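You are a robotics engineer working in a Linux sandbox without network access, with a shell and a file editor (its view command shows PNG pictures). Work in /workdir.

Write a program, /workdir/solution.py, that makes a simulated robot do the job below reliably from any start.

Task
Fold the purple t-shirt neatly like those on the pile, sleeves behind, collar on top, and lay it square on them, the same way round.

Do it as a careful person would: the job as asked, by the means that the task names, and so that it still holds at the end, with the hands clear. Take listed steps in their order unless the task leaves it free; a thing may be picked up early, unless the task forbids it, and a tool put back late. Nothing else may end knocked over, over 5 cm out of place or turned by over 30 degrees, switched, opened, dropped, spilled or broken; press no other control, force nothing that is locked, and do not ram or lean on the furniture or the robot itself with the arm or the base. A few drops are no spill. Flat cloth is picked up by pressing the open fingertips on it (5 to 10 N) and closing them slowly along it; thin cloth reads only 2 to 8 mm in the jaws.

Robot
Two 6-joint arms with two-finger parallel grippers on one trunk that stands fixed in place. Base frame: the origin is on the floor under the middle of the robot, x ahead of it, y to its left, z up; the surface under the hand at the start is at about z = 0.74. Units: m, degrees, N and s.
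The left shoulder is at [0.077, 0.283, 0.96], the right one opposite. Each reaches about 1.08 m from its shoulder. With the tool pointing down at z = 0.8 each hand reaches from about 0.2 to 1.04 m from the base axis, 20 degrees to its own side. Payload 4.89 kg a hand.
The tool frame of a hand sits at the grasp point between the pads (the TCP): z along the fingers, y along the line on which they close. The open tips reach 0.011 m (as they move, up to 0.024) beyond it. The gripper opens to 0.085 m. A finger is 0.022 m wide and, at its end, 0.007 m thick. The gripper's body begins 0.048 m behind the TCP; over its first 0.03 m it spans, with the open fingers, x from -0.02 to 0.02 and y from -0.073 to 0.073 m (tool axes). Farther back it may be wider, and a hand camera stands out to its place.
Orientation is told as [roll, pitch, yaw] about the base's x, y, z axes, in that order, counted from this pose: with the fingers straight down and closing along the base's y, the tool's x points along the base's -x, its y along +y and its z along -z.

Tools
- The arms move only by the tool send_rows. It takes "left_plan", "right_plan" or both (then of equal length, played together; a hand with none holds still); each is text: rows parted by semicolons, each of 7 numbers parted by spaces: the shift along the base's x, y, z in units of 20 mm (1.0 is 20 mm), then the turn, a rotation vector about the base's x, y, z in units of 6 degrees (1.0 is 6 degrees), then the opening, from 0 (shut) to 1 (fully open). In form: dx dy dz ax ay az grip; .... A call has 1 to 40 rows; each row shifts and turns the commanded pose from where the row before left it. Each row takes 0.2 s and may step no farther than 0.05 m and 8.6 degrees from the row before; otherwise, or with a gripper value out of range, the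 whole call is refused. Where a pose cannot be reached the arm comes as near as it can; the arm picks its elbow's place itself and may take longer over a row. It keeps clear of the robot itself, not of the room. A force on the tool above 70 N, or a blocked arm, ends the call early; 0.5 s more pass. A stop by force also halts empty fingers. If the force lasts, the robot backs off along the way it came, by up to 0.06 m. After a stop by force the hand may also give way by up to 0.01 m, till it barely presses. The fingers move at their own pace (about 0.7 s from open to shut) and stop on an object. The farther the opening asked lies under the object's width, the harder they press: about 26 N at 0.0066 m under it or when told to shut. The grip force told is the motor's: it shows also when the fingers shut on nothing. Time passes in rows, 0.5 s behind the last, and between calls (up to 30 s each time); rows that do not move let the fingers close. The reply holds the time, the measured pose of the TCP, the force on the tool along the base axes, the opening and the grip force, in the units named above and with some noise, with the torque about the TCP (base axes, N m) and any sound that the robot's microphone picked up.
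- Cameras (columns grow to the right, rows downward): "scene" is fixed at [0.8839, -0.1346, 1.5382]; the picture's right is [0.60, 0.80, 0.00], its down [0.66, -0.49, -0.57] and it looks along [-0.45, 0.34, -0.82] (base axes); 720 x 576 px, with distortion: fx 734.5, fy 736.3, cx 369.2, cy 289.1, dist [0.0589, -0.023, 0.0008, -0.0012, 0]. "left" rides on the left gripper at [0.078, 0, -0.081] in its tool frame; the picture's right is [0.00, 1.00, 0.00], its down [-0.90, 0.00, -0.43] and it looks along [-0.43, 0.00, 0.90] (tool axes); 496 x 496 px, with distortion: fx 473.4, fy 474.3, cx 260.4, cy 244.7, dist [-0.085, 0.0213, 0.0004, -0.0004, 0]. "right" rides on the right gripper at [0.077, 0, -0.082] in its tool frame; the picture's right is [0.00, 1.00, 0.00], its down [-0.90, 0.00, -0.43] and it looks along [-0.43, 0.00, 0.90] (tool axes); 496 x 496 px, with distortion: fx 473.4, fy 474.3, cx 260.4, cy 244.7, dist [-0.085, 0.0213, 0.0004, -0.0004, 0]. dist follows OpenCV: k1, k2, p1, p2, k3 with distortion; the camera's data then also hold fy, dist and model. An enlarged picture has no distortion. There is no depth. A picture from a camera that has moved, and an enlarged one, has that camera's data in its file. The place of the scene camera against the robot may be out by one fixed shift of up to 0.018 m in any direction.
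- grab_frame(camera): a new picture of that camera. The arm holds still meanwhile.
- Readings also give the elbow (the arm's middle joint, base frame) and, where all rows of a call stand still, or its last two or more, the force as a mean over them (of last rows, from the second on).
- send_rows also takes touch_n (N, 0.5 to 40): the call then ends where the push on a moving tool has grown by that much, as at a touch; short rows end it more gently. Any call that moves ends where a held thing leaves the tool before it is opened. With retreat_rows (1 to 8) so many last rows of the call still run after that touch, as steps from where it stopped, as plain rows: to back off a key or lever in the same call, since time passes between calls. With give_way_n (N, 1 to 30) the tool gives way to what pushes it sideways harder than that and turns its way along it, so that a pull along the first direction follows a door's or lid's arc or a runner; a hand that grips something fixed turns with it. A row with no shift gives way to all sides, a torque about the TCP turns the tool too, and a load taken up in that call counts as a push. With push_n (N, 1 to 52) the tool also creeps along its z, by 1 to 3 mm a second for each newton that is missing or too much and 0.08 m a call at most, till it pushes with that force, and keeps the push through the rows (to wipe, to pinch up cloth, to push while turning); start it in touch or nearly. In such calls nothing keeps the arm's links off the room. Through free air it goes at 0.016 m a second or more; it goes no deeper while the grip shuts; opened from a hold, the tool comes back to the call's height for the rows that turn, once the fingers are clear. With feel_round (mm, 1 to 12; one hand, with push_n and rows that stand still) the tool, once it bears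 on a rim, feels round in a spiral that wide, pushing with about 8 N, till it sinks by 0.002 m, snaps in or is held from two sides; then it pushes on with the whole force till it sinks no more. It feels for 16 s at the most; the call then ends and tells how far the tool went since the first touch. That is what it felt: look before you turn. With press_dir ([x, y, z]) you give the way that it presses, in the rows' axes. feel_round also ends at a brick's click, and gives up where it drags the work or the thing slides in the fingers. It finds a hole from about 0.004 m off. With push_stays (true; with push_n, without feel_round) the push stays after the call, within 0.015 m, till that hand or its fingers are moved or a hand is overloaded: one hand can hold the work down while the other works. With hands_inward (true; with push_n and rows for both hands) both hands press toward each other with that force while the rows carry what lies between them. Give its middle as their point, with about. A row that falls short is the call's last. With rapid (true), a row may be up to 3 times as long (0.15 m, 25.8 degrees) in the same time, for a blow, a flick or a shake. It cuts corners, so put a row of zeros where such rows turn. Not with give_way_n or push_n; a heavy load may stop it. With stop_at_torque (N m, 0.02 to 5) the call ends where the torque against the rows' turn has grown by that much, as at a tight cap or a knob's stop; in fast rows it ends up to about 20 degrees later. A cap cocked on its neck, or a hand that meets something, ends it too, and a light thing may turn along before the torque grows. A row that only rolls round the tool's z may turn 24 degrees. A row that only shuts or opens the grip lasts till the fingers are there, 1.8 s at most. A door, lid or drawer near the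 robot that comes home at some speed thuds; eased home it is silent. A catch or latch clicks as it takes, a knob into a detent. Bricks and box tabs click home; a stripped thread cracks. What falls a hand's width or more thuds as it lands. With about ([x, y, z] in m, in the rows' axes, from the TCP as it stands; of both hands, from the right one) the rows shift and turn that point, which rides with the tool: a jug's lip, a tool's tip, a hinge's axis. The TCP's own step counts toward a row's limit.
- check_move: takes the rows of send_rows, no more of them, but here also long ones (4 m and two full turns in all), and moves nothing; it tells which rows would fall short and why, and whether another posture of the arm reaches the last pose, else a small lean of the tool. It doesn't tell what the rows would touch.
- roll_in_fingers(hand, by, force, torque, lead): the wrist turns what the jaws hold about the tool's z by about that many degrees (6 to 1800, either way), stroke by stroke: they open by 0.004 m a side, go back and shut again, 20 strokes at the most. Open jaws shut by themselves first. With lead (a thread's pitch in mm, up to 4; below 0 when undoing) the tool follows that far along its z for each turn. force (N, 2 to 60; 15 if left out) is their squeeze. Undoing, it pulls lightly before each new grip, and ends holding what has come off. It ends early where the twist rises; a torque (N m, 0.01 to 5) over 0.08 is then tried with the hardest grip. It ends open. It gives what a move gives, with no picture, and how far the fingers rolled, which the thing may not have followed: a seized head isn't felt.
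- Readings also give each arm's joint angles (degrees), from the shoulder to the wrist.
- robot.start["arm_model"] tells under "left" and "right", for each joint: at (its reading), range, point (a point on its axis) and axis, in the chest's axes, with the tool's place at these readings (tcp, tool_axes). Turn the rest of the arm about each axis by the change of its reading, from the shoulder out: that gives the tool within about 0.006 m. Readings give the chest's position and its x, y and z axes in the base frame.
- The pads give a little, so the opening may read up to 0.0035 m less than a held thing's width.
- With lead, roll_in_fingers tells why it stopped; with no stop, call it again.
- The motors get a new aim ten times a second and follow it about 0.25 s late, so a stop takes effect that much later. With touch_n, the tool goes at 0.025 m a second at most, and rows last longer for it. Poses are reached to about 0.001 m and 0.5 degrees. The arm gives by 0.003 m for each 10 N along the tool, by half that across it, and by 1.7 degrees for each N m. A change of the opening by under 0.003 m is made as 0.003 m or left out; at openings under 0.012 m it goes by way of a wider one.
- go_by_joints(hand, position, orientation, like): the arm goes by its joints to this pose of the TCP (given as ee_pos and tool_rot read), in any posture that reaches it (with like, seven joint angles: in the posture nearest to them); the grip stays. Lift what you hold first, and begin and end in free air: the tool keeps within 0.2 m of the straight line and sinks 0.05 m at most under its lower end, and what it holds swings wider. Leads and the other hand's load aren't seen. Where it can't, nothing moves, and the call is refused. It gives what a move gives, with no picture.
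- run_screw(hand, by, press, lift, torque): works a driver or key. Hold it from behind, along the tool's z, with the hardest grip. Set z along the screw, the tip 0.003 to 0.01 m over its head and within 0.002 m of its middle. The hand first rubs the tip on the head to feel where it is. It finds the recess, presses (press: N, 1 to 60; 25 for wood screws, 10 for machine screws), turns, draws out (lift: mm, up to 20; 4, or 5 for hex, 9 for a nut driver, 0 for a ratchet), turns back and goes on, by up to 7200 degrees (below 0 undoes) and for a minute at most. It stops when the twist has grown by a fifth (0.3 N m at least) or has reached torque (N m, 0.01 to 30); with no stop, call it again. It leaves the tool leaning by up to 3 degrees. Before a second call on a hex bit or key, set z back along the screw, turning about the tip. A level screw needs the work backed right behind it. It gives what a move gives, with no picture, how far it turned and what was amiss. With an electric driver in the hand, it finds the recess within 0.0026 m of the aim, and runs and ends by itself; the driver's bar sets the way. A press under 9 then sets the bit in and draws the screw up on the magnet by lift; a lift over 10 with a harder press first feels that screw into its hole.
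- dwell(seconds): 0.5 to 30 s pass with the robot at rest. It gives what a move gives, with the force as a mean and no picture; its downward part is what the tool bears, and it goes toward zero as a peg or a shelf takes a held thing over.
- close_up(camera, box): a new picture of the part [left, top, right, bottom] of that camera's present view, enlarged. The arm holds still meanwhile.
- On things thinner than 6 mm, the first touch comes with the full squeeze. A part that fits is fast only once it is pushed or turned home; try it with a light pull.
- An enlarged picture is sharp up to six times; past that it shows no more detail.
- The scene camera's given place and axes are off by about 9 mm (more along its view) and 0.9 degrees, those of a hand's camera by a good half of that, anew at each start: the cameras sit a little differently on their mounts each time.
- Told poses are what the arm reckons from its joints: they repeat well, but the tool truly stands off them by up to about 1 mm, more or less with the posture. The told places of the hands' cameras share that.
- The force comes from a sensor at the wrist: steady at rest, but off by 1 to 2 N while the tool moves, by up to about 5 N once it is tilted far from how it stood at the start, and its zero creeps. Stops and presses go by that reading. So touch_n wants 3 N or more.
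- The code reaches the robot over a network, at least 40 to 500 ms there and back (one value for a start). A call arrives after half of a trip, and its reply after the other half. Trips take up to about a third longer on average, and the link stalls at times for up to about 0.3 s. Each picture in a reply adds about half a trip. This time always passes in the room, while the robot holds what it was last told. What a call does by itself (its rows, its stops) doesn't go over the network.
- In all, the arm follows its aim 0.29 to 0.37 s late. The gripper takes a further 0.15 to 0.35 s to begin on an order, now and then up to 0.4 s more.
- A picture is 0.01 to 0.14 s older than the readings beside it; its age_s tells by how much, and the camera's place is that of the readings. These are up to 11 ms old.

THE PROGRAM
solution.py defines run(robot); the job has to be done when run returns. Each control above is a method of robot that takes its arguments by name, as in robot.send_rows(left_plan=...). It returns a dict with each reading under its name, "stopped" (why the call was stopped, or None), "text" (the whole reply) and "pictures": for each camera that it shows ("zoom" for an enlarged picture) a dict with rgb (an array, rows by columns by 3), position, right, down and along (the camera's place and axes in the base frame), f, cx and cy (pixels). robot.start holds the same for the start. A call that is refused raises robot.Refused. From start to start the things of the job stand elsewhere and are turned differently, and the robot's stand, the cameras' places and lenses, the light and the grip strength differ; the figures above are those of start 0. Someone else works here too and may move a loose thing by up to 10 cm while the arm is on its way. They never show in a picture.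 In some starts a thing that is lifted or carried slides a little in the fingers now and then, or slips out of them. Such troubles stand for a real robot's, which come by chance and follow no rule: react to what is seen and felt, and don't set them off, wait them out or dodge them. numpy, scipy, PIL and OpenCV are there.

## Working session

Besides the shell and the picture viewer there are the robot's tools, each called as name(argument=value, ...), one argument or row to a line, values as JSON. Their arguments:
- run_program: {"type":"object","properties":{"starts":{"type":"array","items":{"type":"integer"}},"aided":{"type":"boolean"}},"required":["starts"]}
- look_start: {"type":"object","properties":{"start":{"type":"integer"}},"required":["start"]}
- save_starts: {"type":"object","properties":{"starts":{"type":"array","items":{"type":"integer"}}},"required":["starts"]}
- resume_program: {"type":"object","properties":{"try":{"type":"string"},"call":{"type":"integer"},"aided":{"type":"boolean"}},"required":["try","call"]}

Start 0 reads:
clock: 0.0
left_ee_pos: [0.6548, 0.3594, 1.0764]
left_tool_rot: [0.0, 0.0, 0.0]
left_wrist_force: [0.0, 0.0, 0.0]
left_moment: [0.0, 0.0, 0.0]
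left_gripper_width: 0.0851
left_grip_force: 0.0
left_joint angles: [-7.1, 12.9, 0.0, 85.3, 98.2, 90.0, -7.1]
left_elbow: [0.1551, 0.4249, 1.374]
right_ee_pos: [0.5391, -0.1532, 1.0556]
right_tool_rot: [0.0, 0.0, 0.0]
right_wrist_force: [0.0, 0.0, 0.0]
right_moment: [0.0, 0.0, 0.0]
right_gripper_width: 0.0851
right_grip_force: 0.0
right_joint angles: [15.0, 6.6, 0.0, 95.8, 102.5, 90.0, 15.0]
right_elbow: [0.1051, -0.4009, 1.382]
chest position: [0.0001, 0.0001, 0.96]
chest axes: [[1.0, 0.0, 0.0], [0.0, 1.0, 0.0], [0.0, 0.0, 1.0]]
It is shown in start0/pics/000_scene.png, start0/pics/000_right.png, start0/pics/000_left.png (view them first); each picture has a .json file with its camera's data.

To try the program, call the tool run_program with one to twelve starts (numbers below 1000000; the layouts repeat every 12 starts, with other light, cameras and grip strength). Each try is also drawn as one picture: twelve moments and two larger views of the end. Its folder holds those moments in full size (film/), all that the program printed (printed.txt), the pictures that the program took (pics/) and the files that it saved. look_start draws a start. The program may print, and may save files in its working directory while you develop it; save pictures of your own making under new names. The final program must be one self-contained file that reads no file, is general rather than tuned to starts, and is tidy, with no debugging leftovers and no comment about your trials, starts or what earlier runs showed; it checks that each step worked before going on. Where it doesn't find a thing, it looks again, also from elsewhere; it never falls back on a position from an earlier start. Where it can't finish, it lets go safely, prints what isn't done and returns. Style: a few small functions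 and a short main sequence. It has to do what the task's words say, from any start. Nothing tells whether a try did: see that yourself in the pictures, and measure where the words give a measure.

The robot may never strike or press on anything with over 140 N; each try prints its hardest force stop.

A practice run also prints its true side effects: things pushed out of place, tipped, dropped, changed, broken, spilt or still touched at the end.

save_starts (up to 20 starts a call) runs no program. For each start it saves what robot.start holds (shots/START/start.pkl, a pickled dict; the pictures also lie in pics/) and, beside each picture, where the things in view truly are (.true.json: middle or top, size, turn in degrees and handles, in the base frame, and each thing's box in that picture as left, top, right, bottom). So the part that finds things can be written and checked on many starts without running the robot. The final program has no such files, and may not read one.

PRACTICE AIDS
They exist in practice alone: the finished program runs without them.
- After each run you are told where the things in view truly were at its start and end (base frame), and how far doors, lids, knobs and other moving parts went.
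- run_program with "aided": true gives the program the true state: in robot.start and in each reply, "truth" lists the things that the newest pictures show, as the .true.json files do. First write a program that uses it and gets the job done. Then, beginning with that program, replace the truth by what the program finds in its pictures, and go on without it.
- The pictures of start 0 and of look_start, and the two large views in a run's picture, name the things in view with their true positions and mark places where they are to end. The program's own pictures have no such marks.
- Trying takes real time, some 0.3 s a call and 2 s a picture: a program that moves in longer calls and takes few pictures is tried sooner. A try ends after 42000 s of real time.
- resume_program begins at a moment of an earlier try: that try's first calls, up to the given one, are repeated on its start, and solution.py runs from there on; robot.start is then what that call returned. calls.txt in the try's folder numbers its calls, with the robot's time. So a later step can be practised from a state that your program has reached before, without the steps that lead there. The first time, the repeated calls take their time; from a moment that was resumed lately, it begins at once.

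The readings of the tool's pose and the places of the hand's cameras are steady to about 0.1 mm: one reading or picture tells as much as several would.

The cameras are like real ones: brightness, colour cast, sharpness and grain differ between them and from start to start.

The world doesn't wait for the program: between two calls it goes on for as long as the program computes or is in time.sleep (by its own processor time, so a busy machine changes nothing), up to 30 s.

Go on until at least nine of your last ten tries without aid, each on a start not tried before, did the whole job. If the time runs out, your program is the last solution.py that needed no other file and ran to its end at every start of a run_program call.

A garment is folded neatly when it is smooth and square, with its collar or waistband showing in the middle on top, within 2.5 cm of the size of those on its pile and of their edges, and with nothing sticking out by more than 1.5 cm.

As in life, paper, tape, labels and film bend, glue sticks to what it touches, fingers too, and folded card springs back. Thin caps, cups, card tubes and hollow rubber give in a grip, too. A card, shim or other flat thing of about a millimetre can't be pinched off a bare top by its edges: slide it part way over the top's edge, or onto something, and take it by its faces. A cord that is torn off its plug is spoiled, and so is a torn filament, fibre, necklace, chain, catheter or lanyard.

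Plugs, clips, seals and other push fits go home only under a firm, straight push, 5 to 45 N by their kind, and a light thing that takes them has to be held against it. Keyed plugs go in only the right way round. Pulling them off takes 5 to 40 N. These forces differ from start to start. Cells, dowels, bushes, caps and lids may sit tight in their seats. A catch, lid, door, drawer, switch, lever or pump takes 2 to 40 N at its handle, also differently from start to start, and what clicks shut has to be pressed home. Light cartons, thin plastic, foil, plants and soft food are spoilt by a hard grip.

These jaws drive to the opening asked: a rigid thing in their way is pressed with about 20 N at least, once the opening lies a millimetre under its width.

```bash
cd /workdir; ls -laR . | head -50; cat start0/pics/*.json; nproc; free -g; python3 -c "import cv2, scipy, numpy, sys; print(cv2.__version__, scipy.__version__, numpy.__version__, sys.version)"; pip list 2>/dev/null
```

```text
.:
total 16
drwxr-xr-x  4 agent agent 4096 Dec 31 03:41 .
drwxr-xr-x 22 root  root  4096 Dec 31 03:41 ..
drwxr-xr-x  2 agent agent 4096 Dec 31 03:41 pics
drwxr-xr-x  3 agent agent 4096 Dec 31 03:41 start0

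./pics:
total 8
drwxr-xr-x 2 agent agent 4096 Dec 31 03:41 .
drwxr-xr-x 4 agent agent 4096 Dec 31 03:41 ..

./start0:
total 12
drwxr-xr-x 3 agent agent 4096 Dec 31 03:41 .
drwxr-xr-x 4 agent agent 4096 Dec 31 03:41 ..
drwxr-xr-x 2 agent agent 4096 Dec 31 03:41 pics

./start0/pics:
total 1228
drwxr-xr-x 2 agent agent   4096 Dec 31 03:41 .
drwxr-xr-x 3 agent agent   4096 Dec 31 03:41 ..
-rw-r--r-- 1 agent agent    273 Jan  1  1970 000_left.json
-rw-r--r-- 1 agent agent 339697 Jan  1  1970 000_left.png
-rw-r--r-- 1 agent agent    274 Jan  1  1970 000_right.json
-rw-r--r-- 1 agent agent 291182 Jan  1  1970 000_right.png
-rw-r--r-- 1 agent agent    275 Jan  1  1970 000_scene.json
-rw-r--r-- 1 agent agent 598466 Jan  1  1970 000_scene.png
{"position": [0.5766, 0.3593, 1.1571], "right": [0.0006, 1.0, 0.0006], "down": [0.9027, -0.0009, 0.4304], "along": [0.4304, 0.0003, -0.9027], "f": 473.4, "cx": 260.4, "cy": 244.7, "fy": 474.3, "dist": [-0.085, 0.0213, 0.0004, -0.0004, 0], "model": "radial", "age_s": 0.077}{"position": [0.4605, -0.1529, 1.1377], "right": [0.0005, 1.0, 0.0008], "down": [0.9025, -0.0008, 0.4309], "along": [0.4309, 0.0005, -0.9025], "f": 473.4, "cx": 260.4, "cy": 244.7, "fy": 474.3, "dist": [-0.085, 0.0213, 0.0004, -0.0004, 0], "model": "radial", "age_s": 0.085}{"position": [0.8839, -0.1346, 1.5382], "right": [0.5966, 0.8026, 0.0], "down": [0.6617, -0.4918, -0.566], "along": [-0.4542, 0.3376, -0.8244], "f": 734.5, "cx": 369.2, "cy": 289.1, "fy": 736.3, "dist": [0.0589, -0.023, 0.0008, -0.0012, 0], "model": "radial", "age_s": 0.102}2
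               total        used        free      shared  buff/cache   available
Mem:               3           0           3           0           0           3
Swap:              0           0           0
4.12.0 1.16.1 2.3.5 3.13.15 (main, Aug  5 2026, 12:25:43) [GCC 15.3.0]
```

View /workdir/start0/pics/000_scene.png

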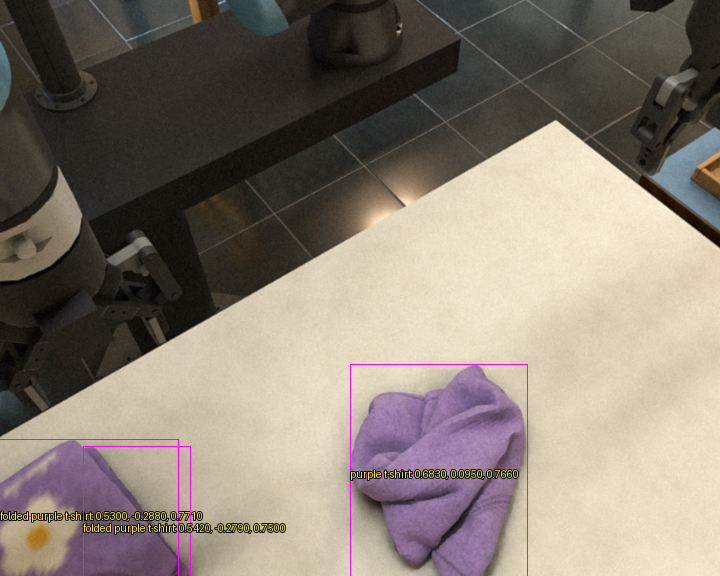

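View /workdir/start0/pics/000_right.png

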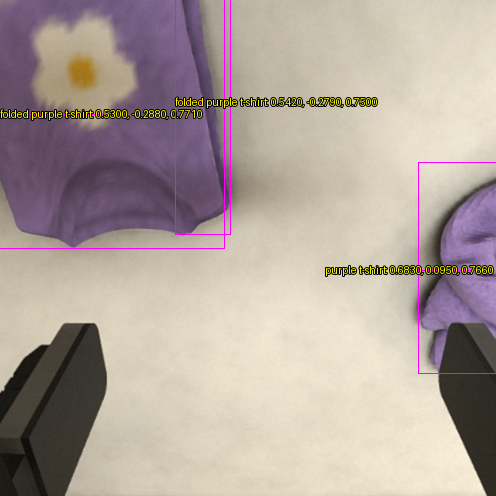

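View /workdir/start0/pics/000_left.png

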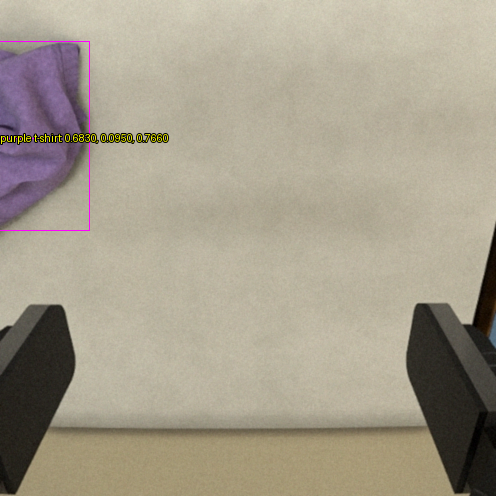

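save_starts(
  starts=[0,1,2,3,4,5,6,7,8,9,10,11,12,13,14,15,16,17,18,19],
)

```text
shots/0: start.pkl, pics/000_scene.true.json, pics/000_right.true.json, pics/000_left.true.json
shots/1: start.pkl, pics/000_scene.true.json, pics/000_right.true.json, pics/000_left.true.json
shots/2: start.pkl, pics/000_scene.true.json, pics/000_right.true.json, pics/000_left.true.json
shots/3: start.pkl, pics/000_scene.true.json, pics/000_right.true.json, pics/000_left.true.json
shots/4: start.pkl, pics/000_scene.true.json, pics/000_right.true.json, pics/000_left.true.json
shots/5: start.pkl, pics/000_scene.true.json, pics/000_right.true.json, pics/000_left.true.json
shots/6: start.pkl, pics/000_scene.true.json, pics/000_right.true.json, pics/000_left.true.json
shots/7: start.pkl, pics/000_scene.true.json, pics/000_right.true.json, pics/000_left.true.json
shots/8: start.pkl, pics/000_scene.true.json, pics/000_right.true.json, pics/000_left.true.json
shots/9: start.pkl, pics/000_scene.true.json, pics/000_right.true.json, pics/000_left.true.json
shots/10: start.pkl, pics/000_scene.true.json, pics/000_right.true.json, pics/000_left.true.json
shots/11: start.pkl, pics/000_scene.true.json, pics/000_right.true.json, pics/000_left.true.json
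shots/12: start.pkl, pics/000_scene.true.json, pics/000_right.true.json, pics/000_left.true.json
shots/13: start.pkl, pics/000_scene.true.json, pics/000_right.true.json, pics/000_left.true.json
shots/14: start.pkl, pics/000_scene.true.json, pics/000_right.true.json, pics/000_left.true.json
shots/15: start.pkl, pics/000_scene.true.json, pics/000_right.true.json, pics/000_left.true.json
shots/16: start.pkl, pics/000_scene.true.json, pics/000_right.true.json, pics/000_left.true.json
shots/17: start.pkl, pics/000_scene.true.json, pics/000_right.true.json, pics/000_left.true.json
shots/18: start.pkl, pics/000_scene.true.json, pics/000_right.true.json, pics/000_left.true.json
shots/19: start.pkl, pics/000_scene.true.json, pics/000_right.true.json, pics/000_left.true.json
```

```bash
cd /workdir; ls -R shots/0; cat shots/0/pics/000_scene.true.json; python3 -c "
import pickle, numpy as np, json
s=pickle.load(open('shots/0/start.pkl','rb'))
for k,v in s.items():
    if k!='pictures': print(k, ':', v)
for k,v in s['pictures'].items():
    print(k,{a:(b if a!='rgb' else b.shape) for a,b in v.items()})
for i in range(20):
    s=pickle.load(open(f'shots/{i}/start.pkl','rb'))
    print(i, s['left_ee_pos'], s['right_ee_pos'], s['chest position'], s['pictures']['scene']['position'])
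    seen={}
    for c in ['scene','left','right']:
        t=json.load(open(f'shots/{i}/pics/000_{c}.true.json'))
        for o in (t if isinstance(t,list) else t['things']):
            o=dict(o); o.pop('box',None); seen[json.dumps(o)]=1
    for o in seen: print('    ',o)
"
python3 -c "
import cv2, numpy as np
for name,rng in (('a',range(0,6)),('b',range(6,12))):
    rows=[]
    for i in rng:
        ims=[cv2.imread(f'shots/{i}/pics/000_{c}.png') for c in ('scene','right','left')]
        ims=[cv2.resize(m,(int(m.shape[1]*330/m.shape[0]),330)) for m in ims]
        rows.append(np.hstack(ims))
    cv2.imwrite(f'/tmp/{name}.png',np.hstack([np.vstack(rows[:3]),np.vstack(rows[3:])]))
"
```

```text
shots/0:
pics
start.pkl

shots/0/pics:
000_left.json
000_left.png
000_left.true.json
000_right.json
000_right.png
000_right.true.json
000_scene.json
000_scene.png
000_scene.true.json
{"time_s": 0.0, "things": [{"name": "purple t-shirt", "centre": [0.683, 0.095, 0.766], "corners": [[0.566, 0.094, 0.745], [0.647, 0.001, 0.771], [0.805, 0.039, 0.747], [0.681, 0.21, 0.748]], "top_z": 0.813, "own_corners": [[0.702, 0.094, 0.741], [0.652, 0.138, 0.741], [0.62, 0.166, 0.745], [0.768, 0.045, 0.741]], "lies_open": 0.24, "neck": [0.647, 0.204, 0.741], "box": [350, 364, 527, 586]}, {"name": "folded purple t-shirt", "centre": [0.53, -0.288, 0.771], "size": [0.189, 0.229, 0.021], "yaw": -84.0, "tilt": 0, "foot_top_z": [0.761, 0.782], "box": [-3, 439, 178, 589]}, {"name": "folded purple t-shirt", "centre": [0.542, -0.279, 0.75], "size": [0.189, 0.229, 0.021], "yaw": -86.0, "tilt": 0, "foot_top_z": [0.738, 0.762], "box": [83, 446, 190, 588]}]}stopped : None
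text : clock: 0.0
left_ee_pos: [0.6548, 0.3594, 1.0764]
left_tool_rot: [0.0, 0.0, 0.0]
left_wrist_force: [0.0, 0.0, 0.0]
left_moment: [0.0, 0.0, 0.0]
left_gripper_width: 0.0851
left_grip_force: 0.0
left_joint angles: [-7.1, 12.9, 0.0, 85.3, 98.2, 90.0, -7.1]
left_elbow: [0.1551, 0.4249, 1.374]
right_ee_pos: [0.5391, -0.1532, 1.0556]
right_tool_rot: [0.0, 0.0, 0.0]
right_wrist_force: [0.0, 0.0, 0.0]
right_moment: [0.0, 0.0, 0.0]
right_gripper_width: 0.0851
right_grip_force: 0.0
right_joint angles: [15.0, 6.6, 0.0, 95.8, 102.5, 90.0, 15.0]
right_elbow: [0.1051, -0.4009, 1.382]
chest position: [0.0001, 0.0001, 0.96]
chest axes: [[1.0, 0.0, 0.0], [0.0, 1.0, 0.0], [0.0, 0.0, 1.0]]
clock : 0.0
left_ee_pos : [0.6548, 0.3594, 1.0764]
left_tool_rot : [0.0, 0.0, 0.0]
left_wrist_force : [0.0, 0.0, 0.0]
left_moment : [0.0, 0.0, 0.0]
left_gripper_width : 0.0851
left_grip_force : 0.0
left_joint angles : [-7.1, 12.9, 0.0, 85.3, 98.2, 90.0, -7.1]
left_elbow : [0.1551, 0.4249, 1.374]
right_ee_pos : [0.5391, -0.1532, 1.0556]
right_tool_rot : [0.0, 0.0, 0.0]
right_wrist_force : [0.0, 0.0, 0.0]
right_moment : [0.0, 0.0, 0.0]
right_gripper_width : 0.0851
right_grip_force : 0.0
right_joint angles : [15.0, 6.6, 0.0, 95.8, 102.5, 90.0, 15.0]
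right_elbow : [0.1051, -0.4009, 1.382]
chest position : [0.0001, 0.0001, 0.96]
chest axes : [[1.0, 0.0, 0.0], [0.0, 1.0, 0.0], [0.0, 0.0, 1.0]]
arm_model : {'left': {'at': [-7.14, 12.85, 0.0, 85.35, 98.23, 89.99, -7.14], 'range': [[-170.0, 170.0], [-95.0, 112.0], [0.0, 0.0], [2.0, 164.0], [-66.0, 273.0], [-170.0, 170.0], [-175.0, 175.0]], 'point': [[0.06, 0.42, 0.0], [0.0772, 0.2831, 0.0], [0.0772, 0.2831, 0.0], [0.1547, 0.4248, 0.4143], [0.5397, 0.473, 0.3584], [0.5555, 0.347, 0.3584], [0.6547, 0.3595, 0.2585]], 'axis': [[0.0, 0.0, -1.0], [-0.1243, 0.9922, 0.0], [0.0, 0.0, 0.0], [-0.1243, 0.9922, 0.0], [0.1243, -0.9922, 0.0], [0.9922, 0.1243, 0.0004], [-0.0005, 0.0, 1.0]], 'slides': [False, False, False, False, False, False, False], 'tcp': [0.6548, 0.3595, 0.1164], 'tool_axes': [[-1.0, 0.0, -0.0005], [0.0, 1.0, 0.0], [0.0005, 0.0, -1.0]]}, 'right': {'at': [14.96, 6.6, 0.0, 95.85, 102.49, 90.01, 14.95], 'range': [[-170.0, 170.0], [-95.0, 112.0], [0.0, 0.0], [2.0, 164.0], [-66.0, 273.0], [-170.0, 170.0], [-175.0, 175.0]], 'point': [[0.06, -0.42, 0.0], [0.0244, -0.2867, 0.0], [0.0244, -0.2867, 0.0], [0.1054, -0.4006, 0.4222], [0.4752, -0.3018, 0.3377], [0.4424, -0.1791, 0.3377], [0.5391, -0.1533, 0.2378]], 'axis': [[0.0, 0.0, 1.0], [-0.2581, 0.9661, 0.0], [0.0, 0.0, 0.0], [-0.2581, 0.9661, 0.0], [0.2581, -0.9661, 0.0], [-0.9661, -0.2581, -0.0007], [0.0007, 0.0, -1.0]], 'slides': [False, False, False, False, False, False, False], 'tcp': [0.5392, -0.1533, 0.0957], 'tool_axes': [[-1.0, -0.0001, -0.0007], [-0.0001, 1.0, 0.0], [0.0007, 0.0, -1.0]]}}
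scene {'position': array([ 0.8839, -0.1346,  1.5382]), 'right': array([0.5966, 0.8026, 0.    ]), 'down': array([ 0.6617, -0.4918, -0.566 ]), 'along': array([-0.4542,  0.3376, -0.8244]), 'f': 734.5, 'cx': 369.2, 'cy': 289.1, 'fy': 736.3, 'dist': array([ 0.0589, -0.023 ,  0.0008, -0.0012,  0.    ]), 'model': 'radial', 'age_s': 0.102, 'rgb': (576, 720, 3)}
right {'position': array([ 0.4605, -0.1529,  1.1377]), 'right': array([5.e-04, 1.e+00, 8.e-04]), 'down': array([ 9.025e-01, -8.000e-04,  4.309e-01]), 'along': array([ 4.309e-01,  5.000e-04, -9.025e-01]), 'f': 473.4, 'cx': 260.4, 'cy': 244.7, 'fy': 474.3, 'dist': array([-0.085 ,  0.0213,  0.0004, -0.0004,  0.    ]), 'model': 'radial', 'age_s': 0.085, 'rgb': (496, 496, 3)}
left {'position': array([0.5766, 0.3593, 1.1571]), 'right': array([6.e-04, 1.e+00, 6.e-04]), 'down': array([ 9.027e-01, -9.000e-04,  4.304e-01]), 'along': array([ 4.304e-01,  3.000e-04, -9.027e-01]), 'f': 473.4, 'cx': 260.4, 'cy': 244.7, 'fy': 474.3, 'dist': array([-0.085 ,  0.0213,  0.0004, -0.0004,  0.    ]), 'model': 'radial', 'age_s': 0.077, 'rgb': (496, 496, 3)}
0 [0.6548, 0.3594, 1.0764] [0.5391, -0.1532, 1.0556] [0.0001, 0.0001, 0.96] [ 0.8839 -0.1346  1.5382]
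     {"name": "purple t-shirt", "centre": [0.683, 0.095, 0.766], "corners": [[0.566, 0.094, 0.745], [0.647, 0.001, 0.771], [0.805, 0.039, 0.747], [0.681, 0.21, 0.748]], "top_z": 0.813, "own_corners": [[0.702, 0.094, 0.741], [0.652, 0.138, 0.741], [0.62, 0.166, 0.745], [0.768, 0.045, 0.741]], "lies_open": 0.24, "neck": [0.647, 0.204, 0.741]}
     {"name": "folded purple t-shirt", "centre": [0.53, -0.288, 0.771], "size": [0.189, 0.229, 0.021], "yaw": -84.0, "tilt": 0, "foot_top_z": [0.761, 0.782]}
     {"name": "folded purple t-shirt", "centre": [0.542, -0.279, 0.75], "size": [0.189, 0.229, 0.021], "yaw": -86.0, "tilt": 0, "foot_top_z": [0.738, 0.762]}
1 [0.5689, 0.3495, 1.0521] [0.5396, -0.1509, 1.0997] [-0.0002, 0.0001, 0.96] [ 0.7803 -0.3088  1.5105]
     {"name": "purple t-shirt", "centre": [0.747, 0.122, 0.766], "corners": [[0.631, 0.108, 0.745], [0.724, 0.025, 0.771], [0.876, 0.081, 0.747], [0.732, 0.236, 0.748]], "top_z": 0.813, "own_corners": [[0.766, 0.124, 0.741], [0.711, 0.162, 0.741], [0.676, 0.185, 0.745], [0.838, 0.084, 0.741]], "lies_open": 0.24, "neck": [0.698, 0.227, 0.741]}
     {"name": "folded purple t-shirt", "centre": [0.783, -0.168, 0.771], "size": [0.189, 0.229, 0.021], "yaw": -57.0, "tilt": 0, "foot_top_z": [0.761, 0.782]}
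     {"name": "folded purple t-shirt", "centre": [0.788, -0.163, 0.75], "size": [0.189, 0.229, 0.021], "yaw": -60.0, "tilt": 0, "foot_top_z": [0.738, 0.762]}
2 [0.705, 0.295, 1.0307] [0.5255, -0.1953, 1.0895] [0.0001, -0.0001, 0.96] [0.8646 0.3125 1.5409]
     {"name": "purple t-shirt", "centre": [0.566, -0.033, 0.766], "corners": [[0.463, 0.023, 0.745], [0.49, -0.099, 0.771], [0.646, -0.141, 0.747], [0.62, 0.068, 0.748]], "top_z": 0.813, "own_corners": [[0.582, -0.043, 0.741], [0.56, 0.02, 0.741], [0.545, 0.059, 0.745], [0.617, -0.118, 0.741]], "lies_open": 0.24, "neck": [0.587, 0.08, 0.741]}
     {"name": "folded purple t-shirt", "centre": [0.516, -0.263, 0.771], "size": [0.189, 0.229, 0.021], "yaw": -109.0, "tilt": 0, "foot_top_z": [0.761, 0.782]}
     {"name": "folded purple t-shirt", "centre": [0.525, -0.26, 0.75], "size": [0.189, 0.229, 0.021], "yaw": -112.0, "tilt": 0, "foot_top_z": [0.738, 0.762]}
3 [0.6343, 0.3527, 1.0445] [0.611, -0.2588, 1.0204] [-0.0001, -0.0, 0.96] [ 0.8971 -0.2398  1.542 ]
     {"name": "purple t-shirt", "centre": [0.67, 0.031, 0.766], "corners": [[0.588, -0.027, 0.771], [0.74, -0.085, 0.747], [0.734, 0.126, 0.748], [0.573, 0.096, 0.745]], "top_z": 0.813, "own_corners": [[0.686, 0.019, 0.741], [0.669, 0.084, 0.741], [0.658, 0.125, 0.745], [0.713, -0.058, 0.741]], "lies_open": 0.24, "neck": [0.702, 0.141, 0.741]}
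     {"name": "folded purple t-shirt", "centre": [0.626, -0.251, 0.771], "size": [0.189, 0.229, 0.021], "yaw": -87.0, "tilt": 0, "foot_top_z": [0.761, 0.782]}
     {"name": "folded purple t-shirt", "centre": [0.638, -0.245, 0.75], "size": [0.189, 0.229, 0.021], "yaw": -89.0, "tilt": 0, "foot_top_z": [0.738, 0.762]}
4 [0.5162, 0.2183, 1.0471] [0.6023, -0.2881, 1.035] [0.0001, 0.0001, 0.96] [ 0.064  -0.5177  1.3161]
     {"name": "purple t-shirt", "centre": [0.604, 0.044, 0.766], "corners": [[0.489, 0.064, 0.745], [0.554, -0.043, 0.771], [0.715, -0.032, 0.747], [0.623, 0.157, 0.748]], "top_z": 0.813, "own_corners": [[0.623, 0.04, 0.741], [0.581, 0.092, 0.741], [0.554, 0.125, 0.745], [0.68, -0.019, 0.741]], "lies_open": 0.24, "neck": [0.588, 0.158, 0.741]}
     {"name": "folded purple t-shirt", "centre": [0.567, -0.243, 0.771], "size": [0.189, 0.229, 0.021], "yaw": -83.0, "tilt": 0, "foot_top_z": [0.761, 0.782]}
     {"name": "folded purple t-shirt", "centre": [0.579, -0.233, 0.75], "size": [0.189, 0.229, 0.021], "yaw": -86.0, "tilt": 0, "foot_top_z": [0.738, 0.762]}
5 [0.4688, -0.0708, 1.0523] [0.4469, -0.6435, 1.0127] [0.0001, 0.0001, 0.9599] [ 0.7922 -0.7777  1.4316]
     {"name": "purple t-shirt", "centre": [0.587, -0.306, 0.766], "corners": [[0.47, -0.299, 0.745], [0.546, -0.397, 0.771], [0.706, -0.369, 0.747], [0.592, -0.191, 0.748]], "top_z": 0.813, "own_corners": [[0.606, -0.307, 0.741], [0.559, -0.26, 0.741], [0.528, -0.231, 0.745], [0.67, -0.36, 0.741]], "lies_open": 0.24, "neck": [0.558, -0.194, 0.741]}
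     {"name": "folded purple t-shirt", "centre": [0.512, -0.6, 0.771], "size": [0.189, 0.229, 0.021], "yaw": -100.0, "tilt": 0, "foot_top_z": [0.761, 0.782]}
     {"name": "folded purple t-shirt", "centre": [0.522, -0.602, 0.75], "size": [0.189, 0.229, 0.021], "yaw": -103.0, "tilt": 0, "foot_top_z": [0.738, 0.762]}
6 [0.6541, 0.4281, 1.0667] [0.557, -0.0665, 1.0845] [0.0001, 0.0003, 0.9601] [0.8856 0.5907 1.4167]
     {"name": "purple t-shirt", "centre": [0.657, 0.128, 0.766], "corners": [[0.572, 0.075, 0.771], [0.72, 0.009, 0.747], [0.726, 0.22, 0.748], [0.564, 0.199, 0.745]], "top_z": 0.813, "own_corners": [[0.672, 0.116, 0.741], [0.659, 0.182, 0.741], [0.651, 0.223, 0.745], [0.695, 0.037, 0.741]], "lies_open": 0.24, "neck": [0.696, 0.237, 0.741]}
     {"name": "folded purple t-shirt", "centre": [0.566, -0.235, 0.771], "size": [0.189, 0.229, 0.021], "yaw": -103.0, "tilt": 0, "foot_top_z": [0.761, 0.782]}
     {"name": "folded purple t-shirt", "centre": [0.576, -0.235, 0.75], "size": [0.189, 0.229, 0.021], "yaw": -106.0, "tilt": 0, "foot_top_z": [0.738, 0.762]}
7 [0.4931, 0.3313, 1.0994] [0.6646, -0.2327, 1.0475] [-0.0001, -0.0, 0.9601] [0.9525 0.3761 1.4749]
     {"name": "purple t-shirt", "centre": [0.681, 0.133, 0.766], "corners": [[0.565, 0.15, 0.745], [0.625, 0.049, 0.763], [0.793, 0.06, 0.747], [0.696, 0.247, 0.748]], "top_z": 0.813, "own_corners": [[0.699, 0.13, 0.741], [0.656, 0.181, 0.741], [0.629, 0.213, 0.745], [0.758, 0.072, 0.741]], "lies_open": 0.24, "neck": [0.661, 0.247, 0.741]}
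     {"name": "folded purple t-shirt", "centre": [0.59, -0.363, 0.771], "size": [0.189, 0.229, 0.021], "yaw": -66.0, "tilt": 0, "foot_top_z": [0.761, 0.782]}
     {"name": "folded purple t-shirt", "centre": [0.597, -0.357, 0.75], "size": [0.189, 0.229, 0.021], "yaw": -69.0, "tilt": 0, "foot_top_z": [0.738, 0.762]}
8 [0.5334, 0.2891, 1.0165] [0.5266, -0.1926, 1.0619] [0.0001, -0.0, 0.96] [0.017  0.5766 1.2993]
     {"name": "purple t-shirt", "centre": [0.484, -0.038, 0.766], "corners": [[0.381, 0.018, 0.745], [0.408, -0.103, 0.771], [0.564, -0.147, 0.747], [0.538, 0.063, 0.748]], "top_z": 0.813, "own_corners": [[0.5, -0.048, 0.741], [0.478, 0.015, 0.741], [0.463, 0.054, 0.745], [0.535, -0.123, 0.741]], "lies_open": 0.24, "neck": [0.505, 0.075, 0.741]}
     {"name": "folded purple t-shirt", "centre": [0.384, -0.368, 0.771], "size": [0.189, 0.229, 0.021], "yaw": -114.0, "tilt": 0, "foot_top_z": [0.761, 0.782]}
     {"name": "folded purple t-shirt", "centre": [0.393, -0.363, 0.75], "size": [0.189, 0.229, 0.021], "yaw": -116.0, "tilt": 0, "foot_top_z": [0.738, 0.762]}
9 [0.5529, 0.4335, 1.0322] [0.5541, -0.0836, 1.056] [-0.0001, 0.0001, 0.96] [ 0.2885 -0.4009  1.2758]
     {"name": "purple t-shirt", "centre": [0.675, 0.068, 0.766], "corners": [[0.567, 0.114, 0.745], [0.605, -0.004, 0.771], [0.765, -0.032, 0.747], [0.718, 0.174, 0.748]], "top_z": 0.813, "own_corners": [[0.692, 0.06, 0.741], [0.663, 0.12, 0.741], [0.645, 0.158, 0.745], [0.734, -0.011, 0.741]], "lies_open": 0.24, "neck": [0.685, 0.183, 0.741]}
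     {"name": "folded purple t-shirt", "centre": [0.576, -0.186, 0.771], "size": [0.189, 0.229, 0.021], "yaw": -56.0, "tilt": 0, "foot_top_z": [0.761, 0.782]}
     {"name": "folded purple t-shirt", "centre": [0.58, -0.18, 0.75], "size": [0.189, 0.229, 0.021], "yaw": -58.0, "tilt": 0, "foot_top_z": [0.738, 0.762]}
10 [0.6245, 0.3488, 1.0654] [0.6388, -0.221, 1.0129] [-0.0001, -0.0, 0.96] [0.8657 0.6216 1.8224]
     {"name": "purple t-shirt", "centre": [0.593, 0.093, 0.766], "corners": [[0.48, 0.124, 0.745], [0.534, 0.012, 0.771], [0.696, 0.007, 0.747], [0.622, 0.204, 0.748]], "top_z": 0.813, "own_corners": [[0.611, 0.087, 0.741], [0.574, 0.143, 0.741], [0.551, 0.178, 0.745], [0.662, 0.023, 0.741]], "lies_open": 0.24, "neck": [0.587, 0.208, 0.741]}
     {"name": "folded purple t-shirt", "centre": [0.507, -0.298, 0.771], "size": [0.189, 0.229, 0.021], "yaw": -87.0, "tilt": 0, "foot_top_z": [0.761, 0.782]}
     {"name": "folded purple t-shirt", "centre": [0.518, -0.292, 0.75], "size": [0.189, 0.229, 0.021], "yaw": -90.0, "tilt": 0, "foot_top_z": [0.738, 0.762]}
11 [0.5357, 0.1645, 1.0042] [0.6939, -0.3829, 1.0327] [-0.0001, -0.0002, 0.9599] [0.8869 0.3016 1.458 ]
     {"name": "purple t-shirt", "centre": [0.638, -0.04, 0.766], "corners": [[0.521, -0.042, 0.745], [0.604, -0.135, 0.771], [0.761, -0.094, 0.747], [0.635, 0.075, 0.748]], "top_z": 0.813, "own_corners": [[0.657, -0.04, 0.741], [0.606, 0.003, 0.741], [0.574, 0.03, 0.745], [0.724, -0.088, 0.741]], "lies_open": 0.24, "neck": [0.6, 0.069, 0.741]}
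     {"name": "folded purple t-shirt", "centre": [0.618, -0.321, 0.771], "size": [0.189, 0.229, 0.021], "yaw": -80.0, "tilt": 0, "foot_top_z": [0.761, 0.782]}
     {"name": "folded purple t-shirt", "centre": [0.629, -0.309, 0.75], "size": [0.189, 0.229, 0.021], "yaw": -83.0, "tilt": 0, "foot_top_z": [0.738, 0.762]}
     {"name": "peg bowl", "centre": [0.945, -0.6, 0.766], "size": [0.124, 0.118, 0.051], "yaw": 90.0, "tilt": 0, "foot_top_z": [0.74, 0.791]}
12 [0.5785, 0.2667, 1.0338] [0.5826, -0.22, 1.007] [-0.0, -0.0001, 0.9599] [0.8444 0.4168 1.4002]
     {"name": "purple t-shirt", "centre": [0.683, 0.095, 0.766], "corners": [[0.566, 0.094, 0.745], [0.647, 0.001, 0.771], [0.805, 0.039, 0.747], [0.681, 0.21, 0.748]], "top_z": 0.813, "own_corners": [[0.702, 0.094, 0.741], [0.652, 0.138, 0.741], [0.62, 0.166, 0.745], [0.768, 0.045, 0.741]], "lies_open": 0.24, "neck": [0.647, 0.204, 0.741]}
     {"name": "folded purple t-shirt", "centre": [0.53, -0.288, 0.771], "size": [0.189, 0.229, 0.021], "yaw": -84.0, "tilt": 0, "foot_top_z": [0.761, 0.782]}
     {"name": "folded purple t-shirt", "centre": [0.542, -0.279, 0.75], "size": [0.189, 0.229, 0.021], "yaw": -86.0, "tilt": 0, "foot_top_z": [0.738, 0.762]}
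13 [0.6521, 0.3963, 1.0058] [0.5515, -0.101, 1.0782] [-0.0002, -0.0001, 0.96] [0.175  0.5694 1.314 ]
     {"name": "purple t-shirt", "centre": [0.747, 0.122, 0.766], "corners": [[0.631, 0.108, 0.745], [0.724, 0.025, 0.771], [0.876, 0.081, 0.747], [0.732, 0.236, 0.748]], "top_z": 0.813, "own_corners": [[0.766, 0.124, 0.741], [0.711, 0.162, 0.741], [0.676, 0.185, 0.745], [0.838, 0.084, 0.741]], "lies_open": 0.24, "neck": [0.698, 0.227, 0.741]}
     {"name": "folded purple t-shirt", "centre": [0.783, -0.168, 0.771], "size": [0.189, 0.229, 0.021], "yaw": -57.0, "tilt": 0, "foot_top_z": [0.761, 0.782]}
     {"name": "folded purple t-shirt", "centre": [0.788, -0.163, 0.75], "size": [0.189, 0.229, 0.021], "yaw": -60.0, "tilt": 0, "foot_top_z": [0.738, 0.762]}
14 [0.5409, 0.2902, 1.0641] [0.5367, -0.1615, 1.0359] [-0.0, 0.0002, 0.9599] [0.2099 0.6134 1.3044]
     {"name": "purple t-shirt", "centre": [0.566, -0.033, 0.766], "corners": [[0.463, 0.023, 0.745], [0.49, -0.099, 0.771], [0.646, -0.141, 0.747], [0.62, 0.068, 0.748]], "top_z": 0.813, "own_corners": [[0.582, -0.043, 0.741], [0.56, 0.02, 0.741], [0.545, 0.059, 0.745], [0.617, -0.118, 0.741]], "lies_open": 0.24, "neck": [0.587, 0.08, 0.741]}
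     {"name": "folded purple t-shirt", "centre": [0.516, -0.263, 0.771], "size": [0.189, 0.229, 0.021], "yaw": -109.0, "tilt": 0, "foot_top_z": [0.761, 0.782]}
     {"name": "folded purple t-shirt", "centre": [0.525, -0.26, 0.75], "size": [0.189, 0.229, 0.021], "yaw": -112.0, "tilt": 0, "foot_top_z": [0.738, 0.762]}
15 [0.6925, 0.3717, 1.0492] [0.5819, -0.2162, 1.0921] [-0.0, -0.0, 0.9601] [ 0.9175 -0.2505  1.5234]
     {"name": "purple t-shirt", "centre": [0.67, 0.031, 0.766], "corners": [[0.588, -0.027, 0.771], [0.74, -0.085, 0.747], [0.734, 0.126, 0.748], [0.573, 0.096, 0.745]], "top_z": 0.813, "own_corners": [[0.686, 0.019, 0.741], [0.669, 0.084, 0.741], [0.658, 0.125, 0.745], [0.713, -0.058, 0.741]], "lies_open": 0.24, "neck": [0.702, 0.141, 0.741]}
     {"name": "folded purple t-shirt", "centre": [0.626, -0.251, 0.771], "size": [0.189, 0.229, 0.021], "yaw": -87.0, "tilt": 0, "foot_top_z": [0.761, 0.782]}
     {"name": "folded purple t-shirt", "centre": [0.638, -0.245, 0.75], "size": [0.189, 0.229, 0.021], "yaw": -89.0, "tilt": 0, "foot_top_z": [0.738, 0.762]}
16 [0.6541, 0.3109, 1.008] [0.705, -0.2712, 1.0126] [0.0001, -0.0001, 0.96] [0.8531 0.3791 1.5377]
     {"name": "purple t-shirt", "centre": [0.604, 0.044, 0.766], "corners": [[0.489, 0.064, 0.745], [0.554, -0.043, 0.771], [0.715, -0.032, 0.747], [0.623, 0.157, 0.748]], "top_z": 0.813, "own_corners": [[0.623, 0.04, 0.741], [0.581, 0.092, 0.741], [0.554, 0.125, 0.745], [0.68, -0.019, 0.741]], "lies_open": 0.24, "neck": [0.588, 0.158, 0.741]}
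     {"name": "folded purple t-shirt", "centre": [0.567, -0.243, 0.771], "size": [0.189, 0.229, 0.021], "yaw": -83.0, "tilt": 0, "foot_top_z": [0.761, 0.782]}
     {"name": "folded purple t-shirt", "centre": [0.579, -0.233, 0.75], "size": [0.189, 0.229, 0.021], "yaw": -86.0, "tilt": 0, "foot_top_z": [0.738, 0.762]}
     {"name": "peg bowl", "centre": [0.895, -0.55, 0.766], "size": [0.124, 0.118, 0.051], "yaw": 90.0, "tilt": 0, "foot_top_z": [0.74, 0.791]}
17 [0.4742, -0.0199, 1.1059] [0.4717, -0.5783, 1.0992] [0.0, -0.0001, 0.96] [-0.0276 -0.674   1.3574]
     {"name": "purple t-shirt", "centre": [0.587, -0.306, 0.766], "corners": [[0.47, -0.299, 0.745], [0.546, -0.397, 0.771], [0.706, -0.369, 0.747], [0.592, -0.191, 0.748]], "top_z": 0.813, "own_corners": [[0.606, -0.307, 0.741], [0.559, -0.26, 0.741], [0.528, -0.231, 0.745], [0.67, -0.36, 0.741]], "lies_open": 0.24, "neck": [0.558, -0.194, 0.741]}
     {"name": "folded purple t-shirt", "centre": [0.512, -0.6, 0.771], "size": [0.189, 0.229, 0.021], "yaw": -100.0, "tilt": 0, "foot_top_z": [0.761, 0.782]}
     {"name": "folded purple t-shirt", "centre": [0.522, -0.602, 0.75], "size": [0.189, 0.229, 0.021], "yaw": -103.0, "tilt": 0, "foot_top_z": [0.738, 0.762]}
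18 [0.5852, 0.3941, 1.0463] [0.5457, -0.1274, 1.0988] [-0.0, -0.0001, 0.9601] [ 0.9071 -0.1651  1.4704]
     {"name": "purple t-shirt", "centre": [0.657, 0.129, 0.766], "corners": [[0.572, 0.076, 0.771], [0.72, 0.009, 0.747], [0.726, 0.22, 0.748], [0.564, 0.2, 0.745]], "top_z": 0.813, "own_corners": [[0.672, 0.116, 0.741], [0.659, 0.182, 0.741], [0.651, 0.223, 0.745], [0.695, 0.037, 0.741]], "lies_open": 0.24, "neck": [0.696, 0.237, 0.741]}
     {"name": "folded purple t-shirt", "centre": [0.566, -0.234, 0.771], "size": [0.189, 0.229, 0.021], "yaw": -103.0, "tilt": 0, "foot_top_z": [0.761, 0.782]}
     {"name": "folded purple t-shirt", "centre": [0.576, -0.235, 0.75], "size": [0.189, 0.229, 0.021], "yaw": -106.0, "tilt": 0, "foot_top_z": [0.738, 0.762]}
19 [0.6601, 0.332, 1.0621] [0.6167, -0.2491, 1.017] [0.0, -0.0001, 0.9602] [ 0.9105 -0.4691  1.3598]
     {"name": "purple t-shirt", "centre": [0.681, 0.133, 0.766], "corners": [[0.565, 0.15, 0.745], [0.625, 0.049, 0.763], [0.793, 0.06, 0.747], [0.696, 0.247, 0.748]], "top_z": 0.813, "own_corners": [[0.699, 0.13, 0.741], [0.656, 0.181, 0.741], [0.629, 0.213, 0.745], [0.758, 0.072, 0.741]], "lies_open": 0.24, "neck": [0.661, 0.247, 0.741]}
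     {"name": "folded purple t-shirt", "centre": [0.59, -0.363, 0.771], "size": [0.189, 0.229, 0.021], "yaw": -66.0, "tilt": 0, "foot_top_z": [0.761, 0.782]}
     {"name": "folded purple t-shirt", "centre": [0.597, -0.357, 0.75], "size": [0.189, 0.229, 0.021], "yaw": -69.0, "tilt": 0, "foot_top_z": [0.738, 0.762]}
```

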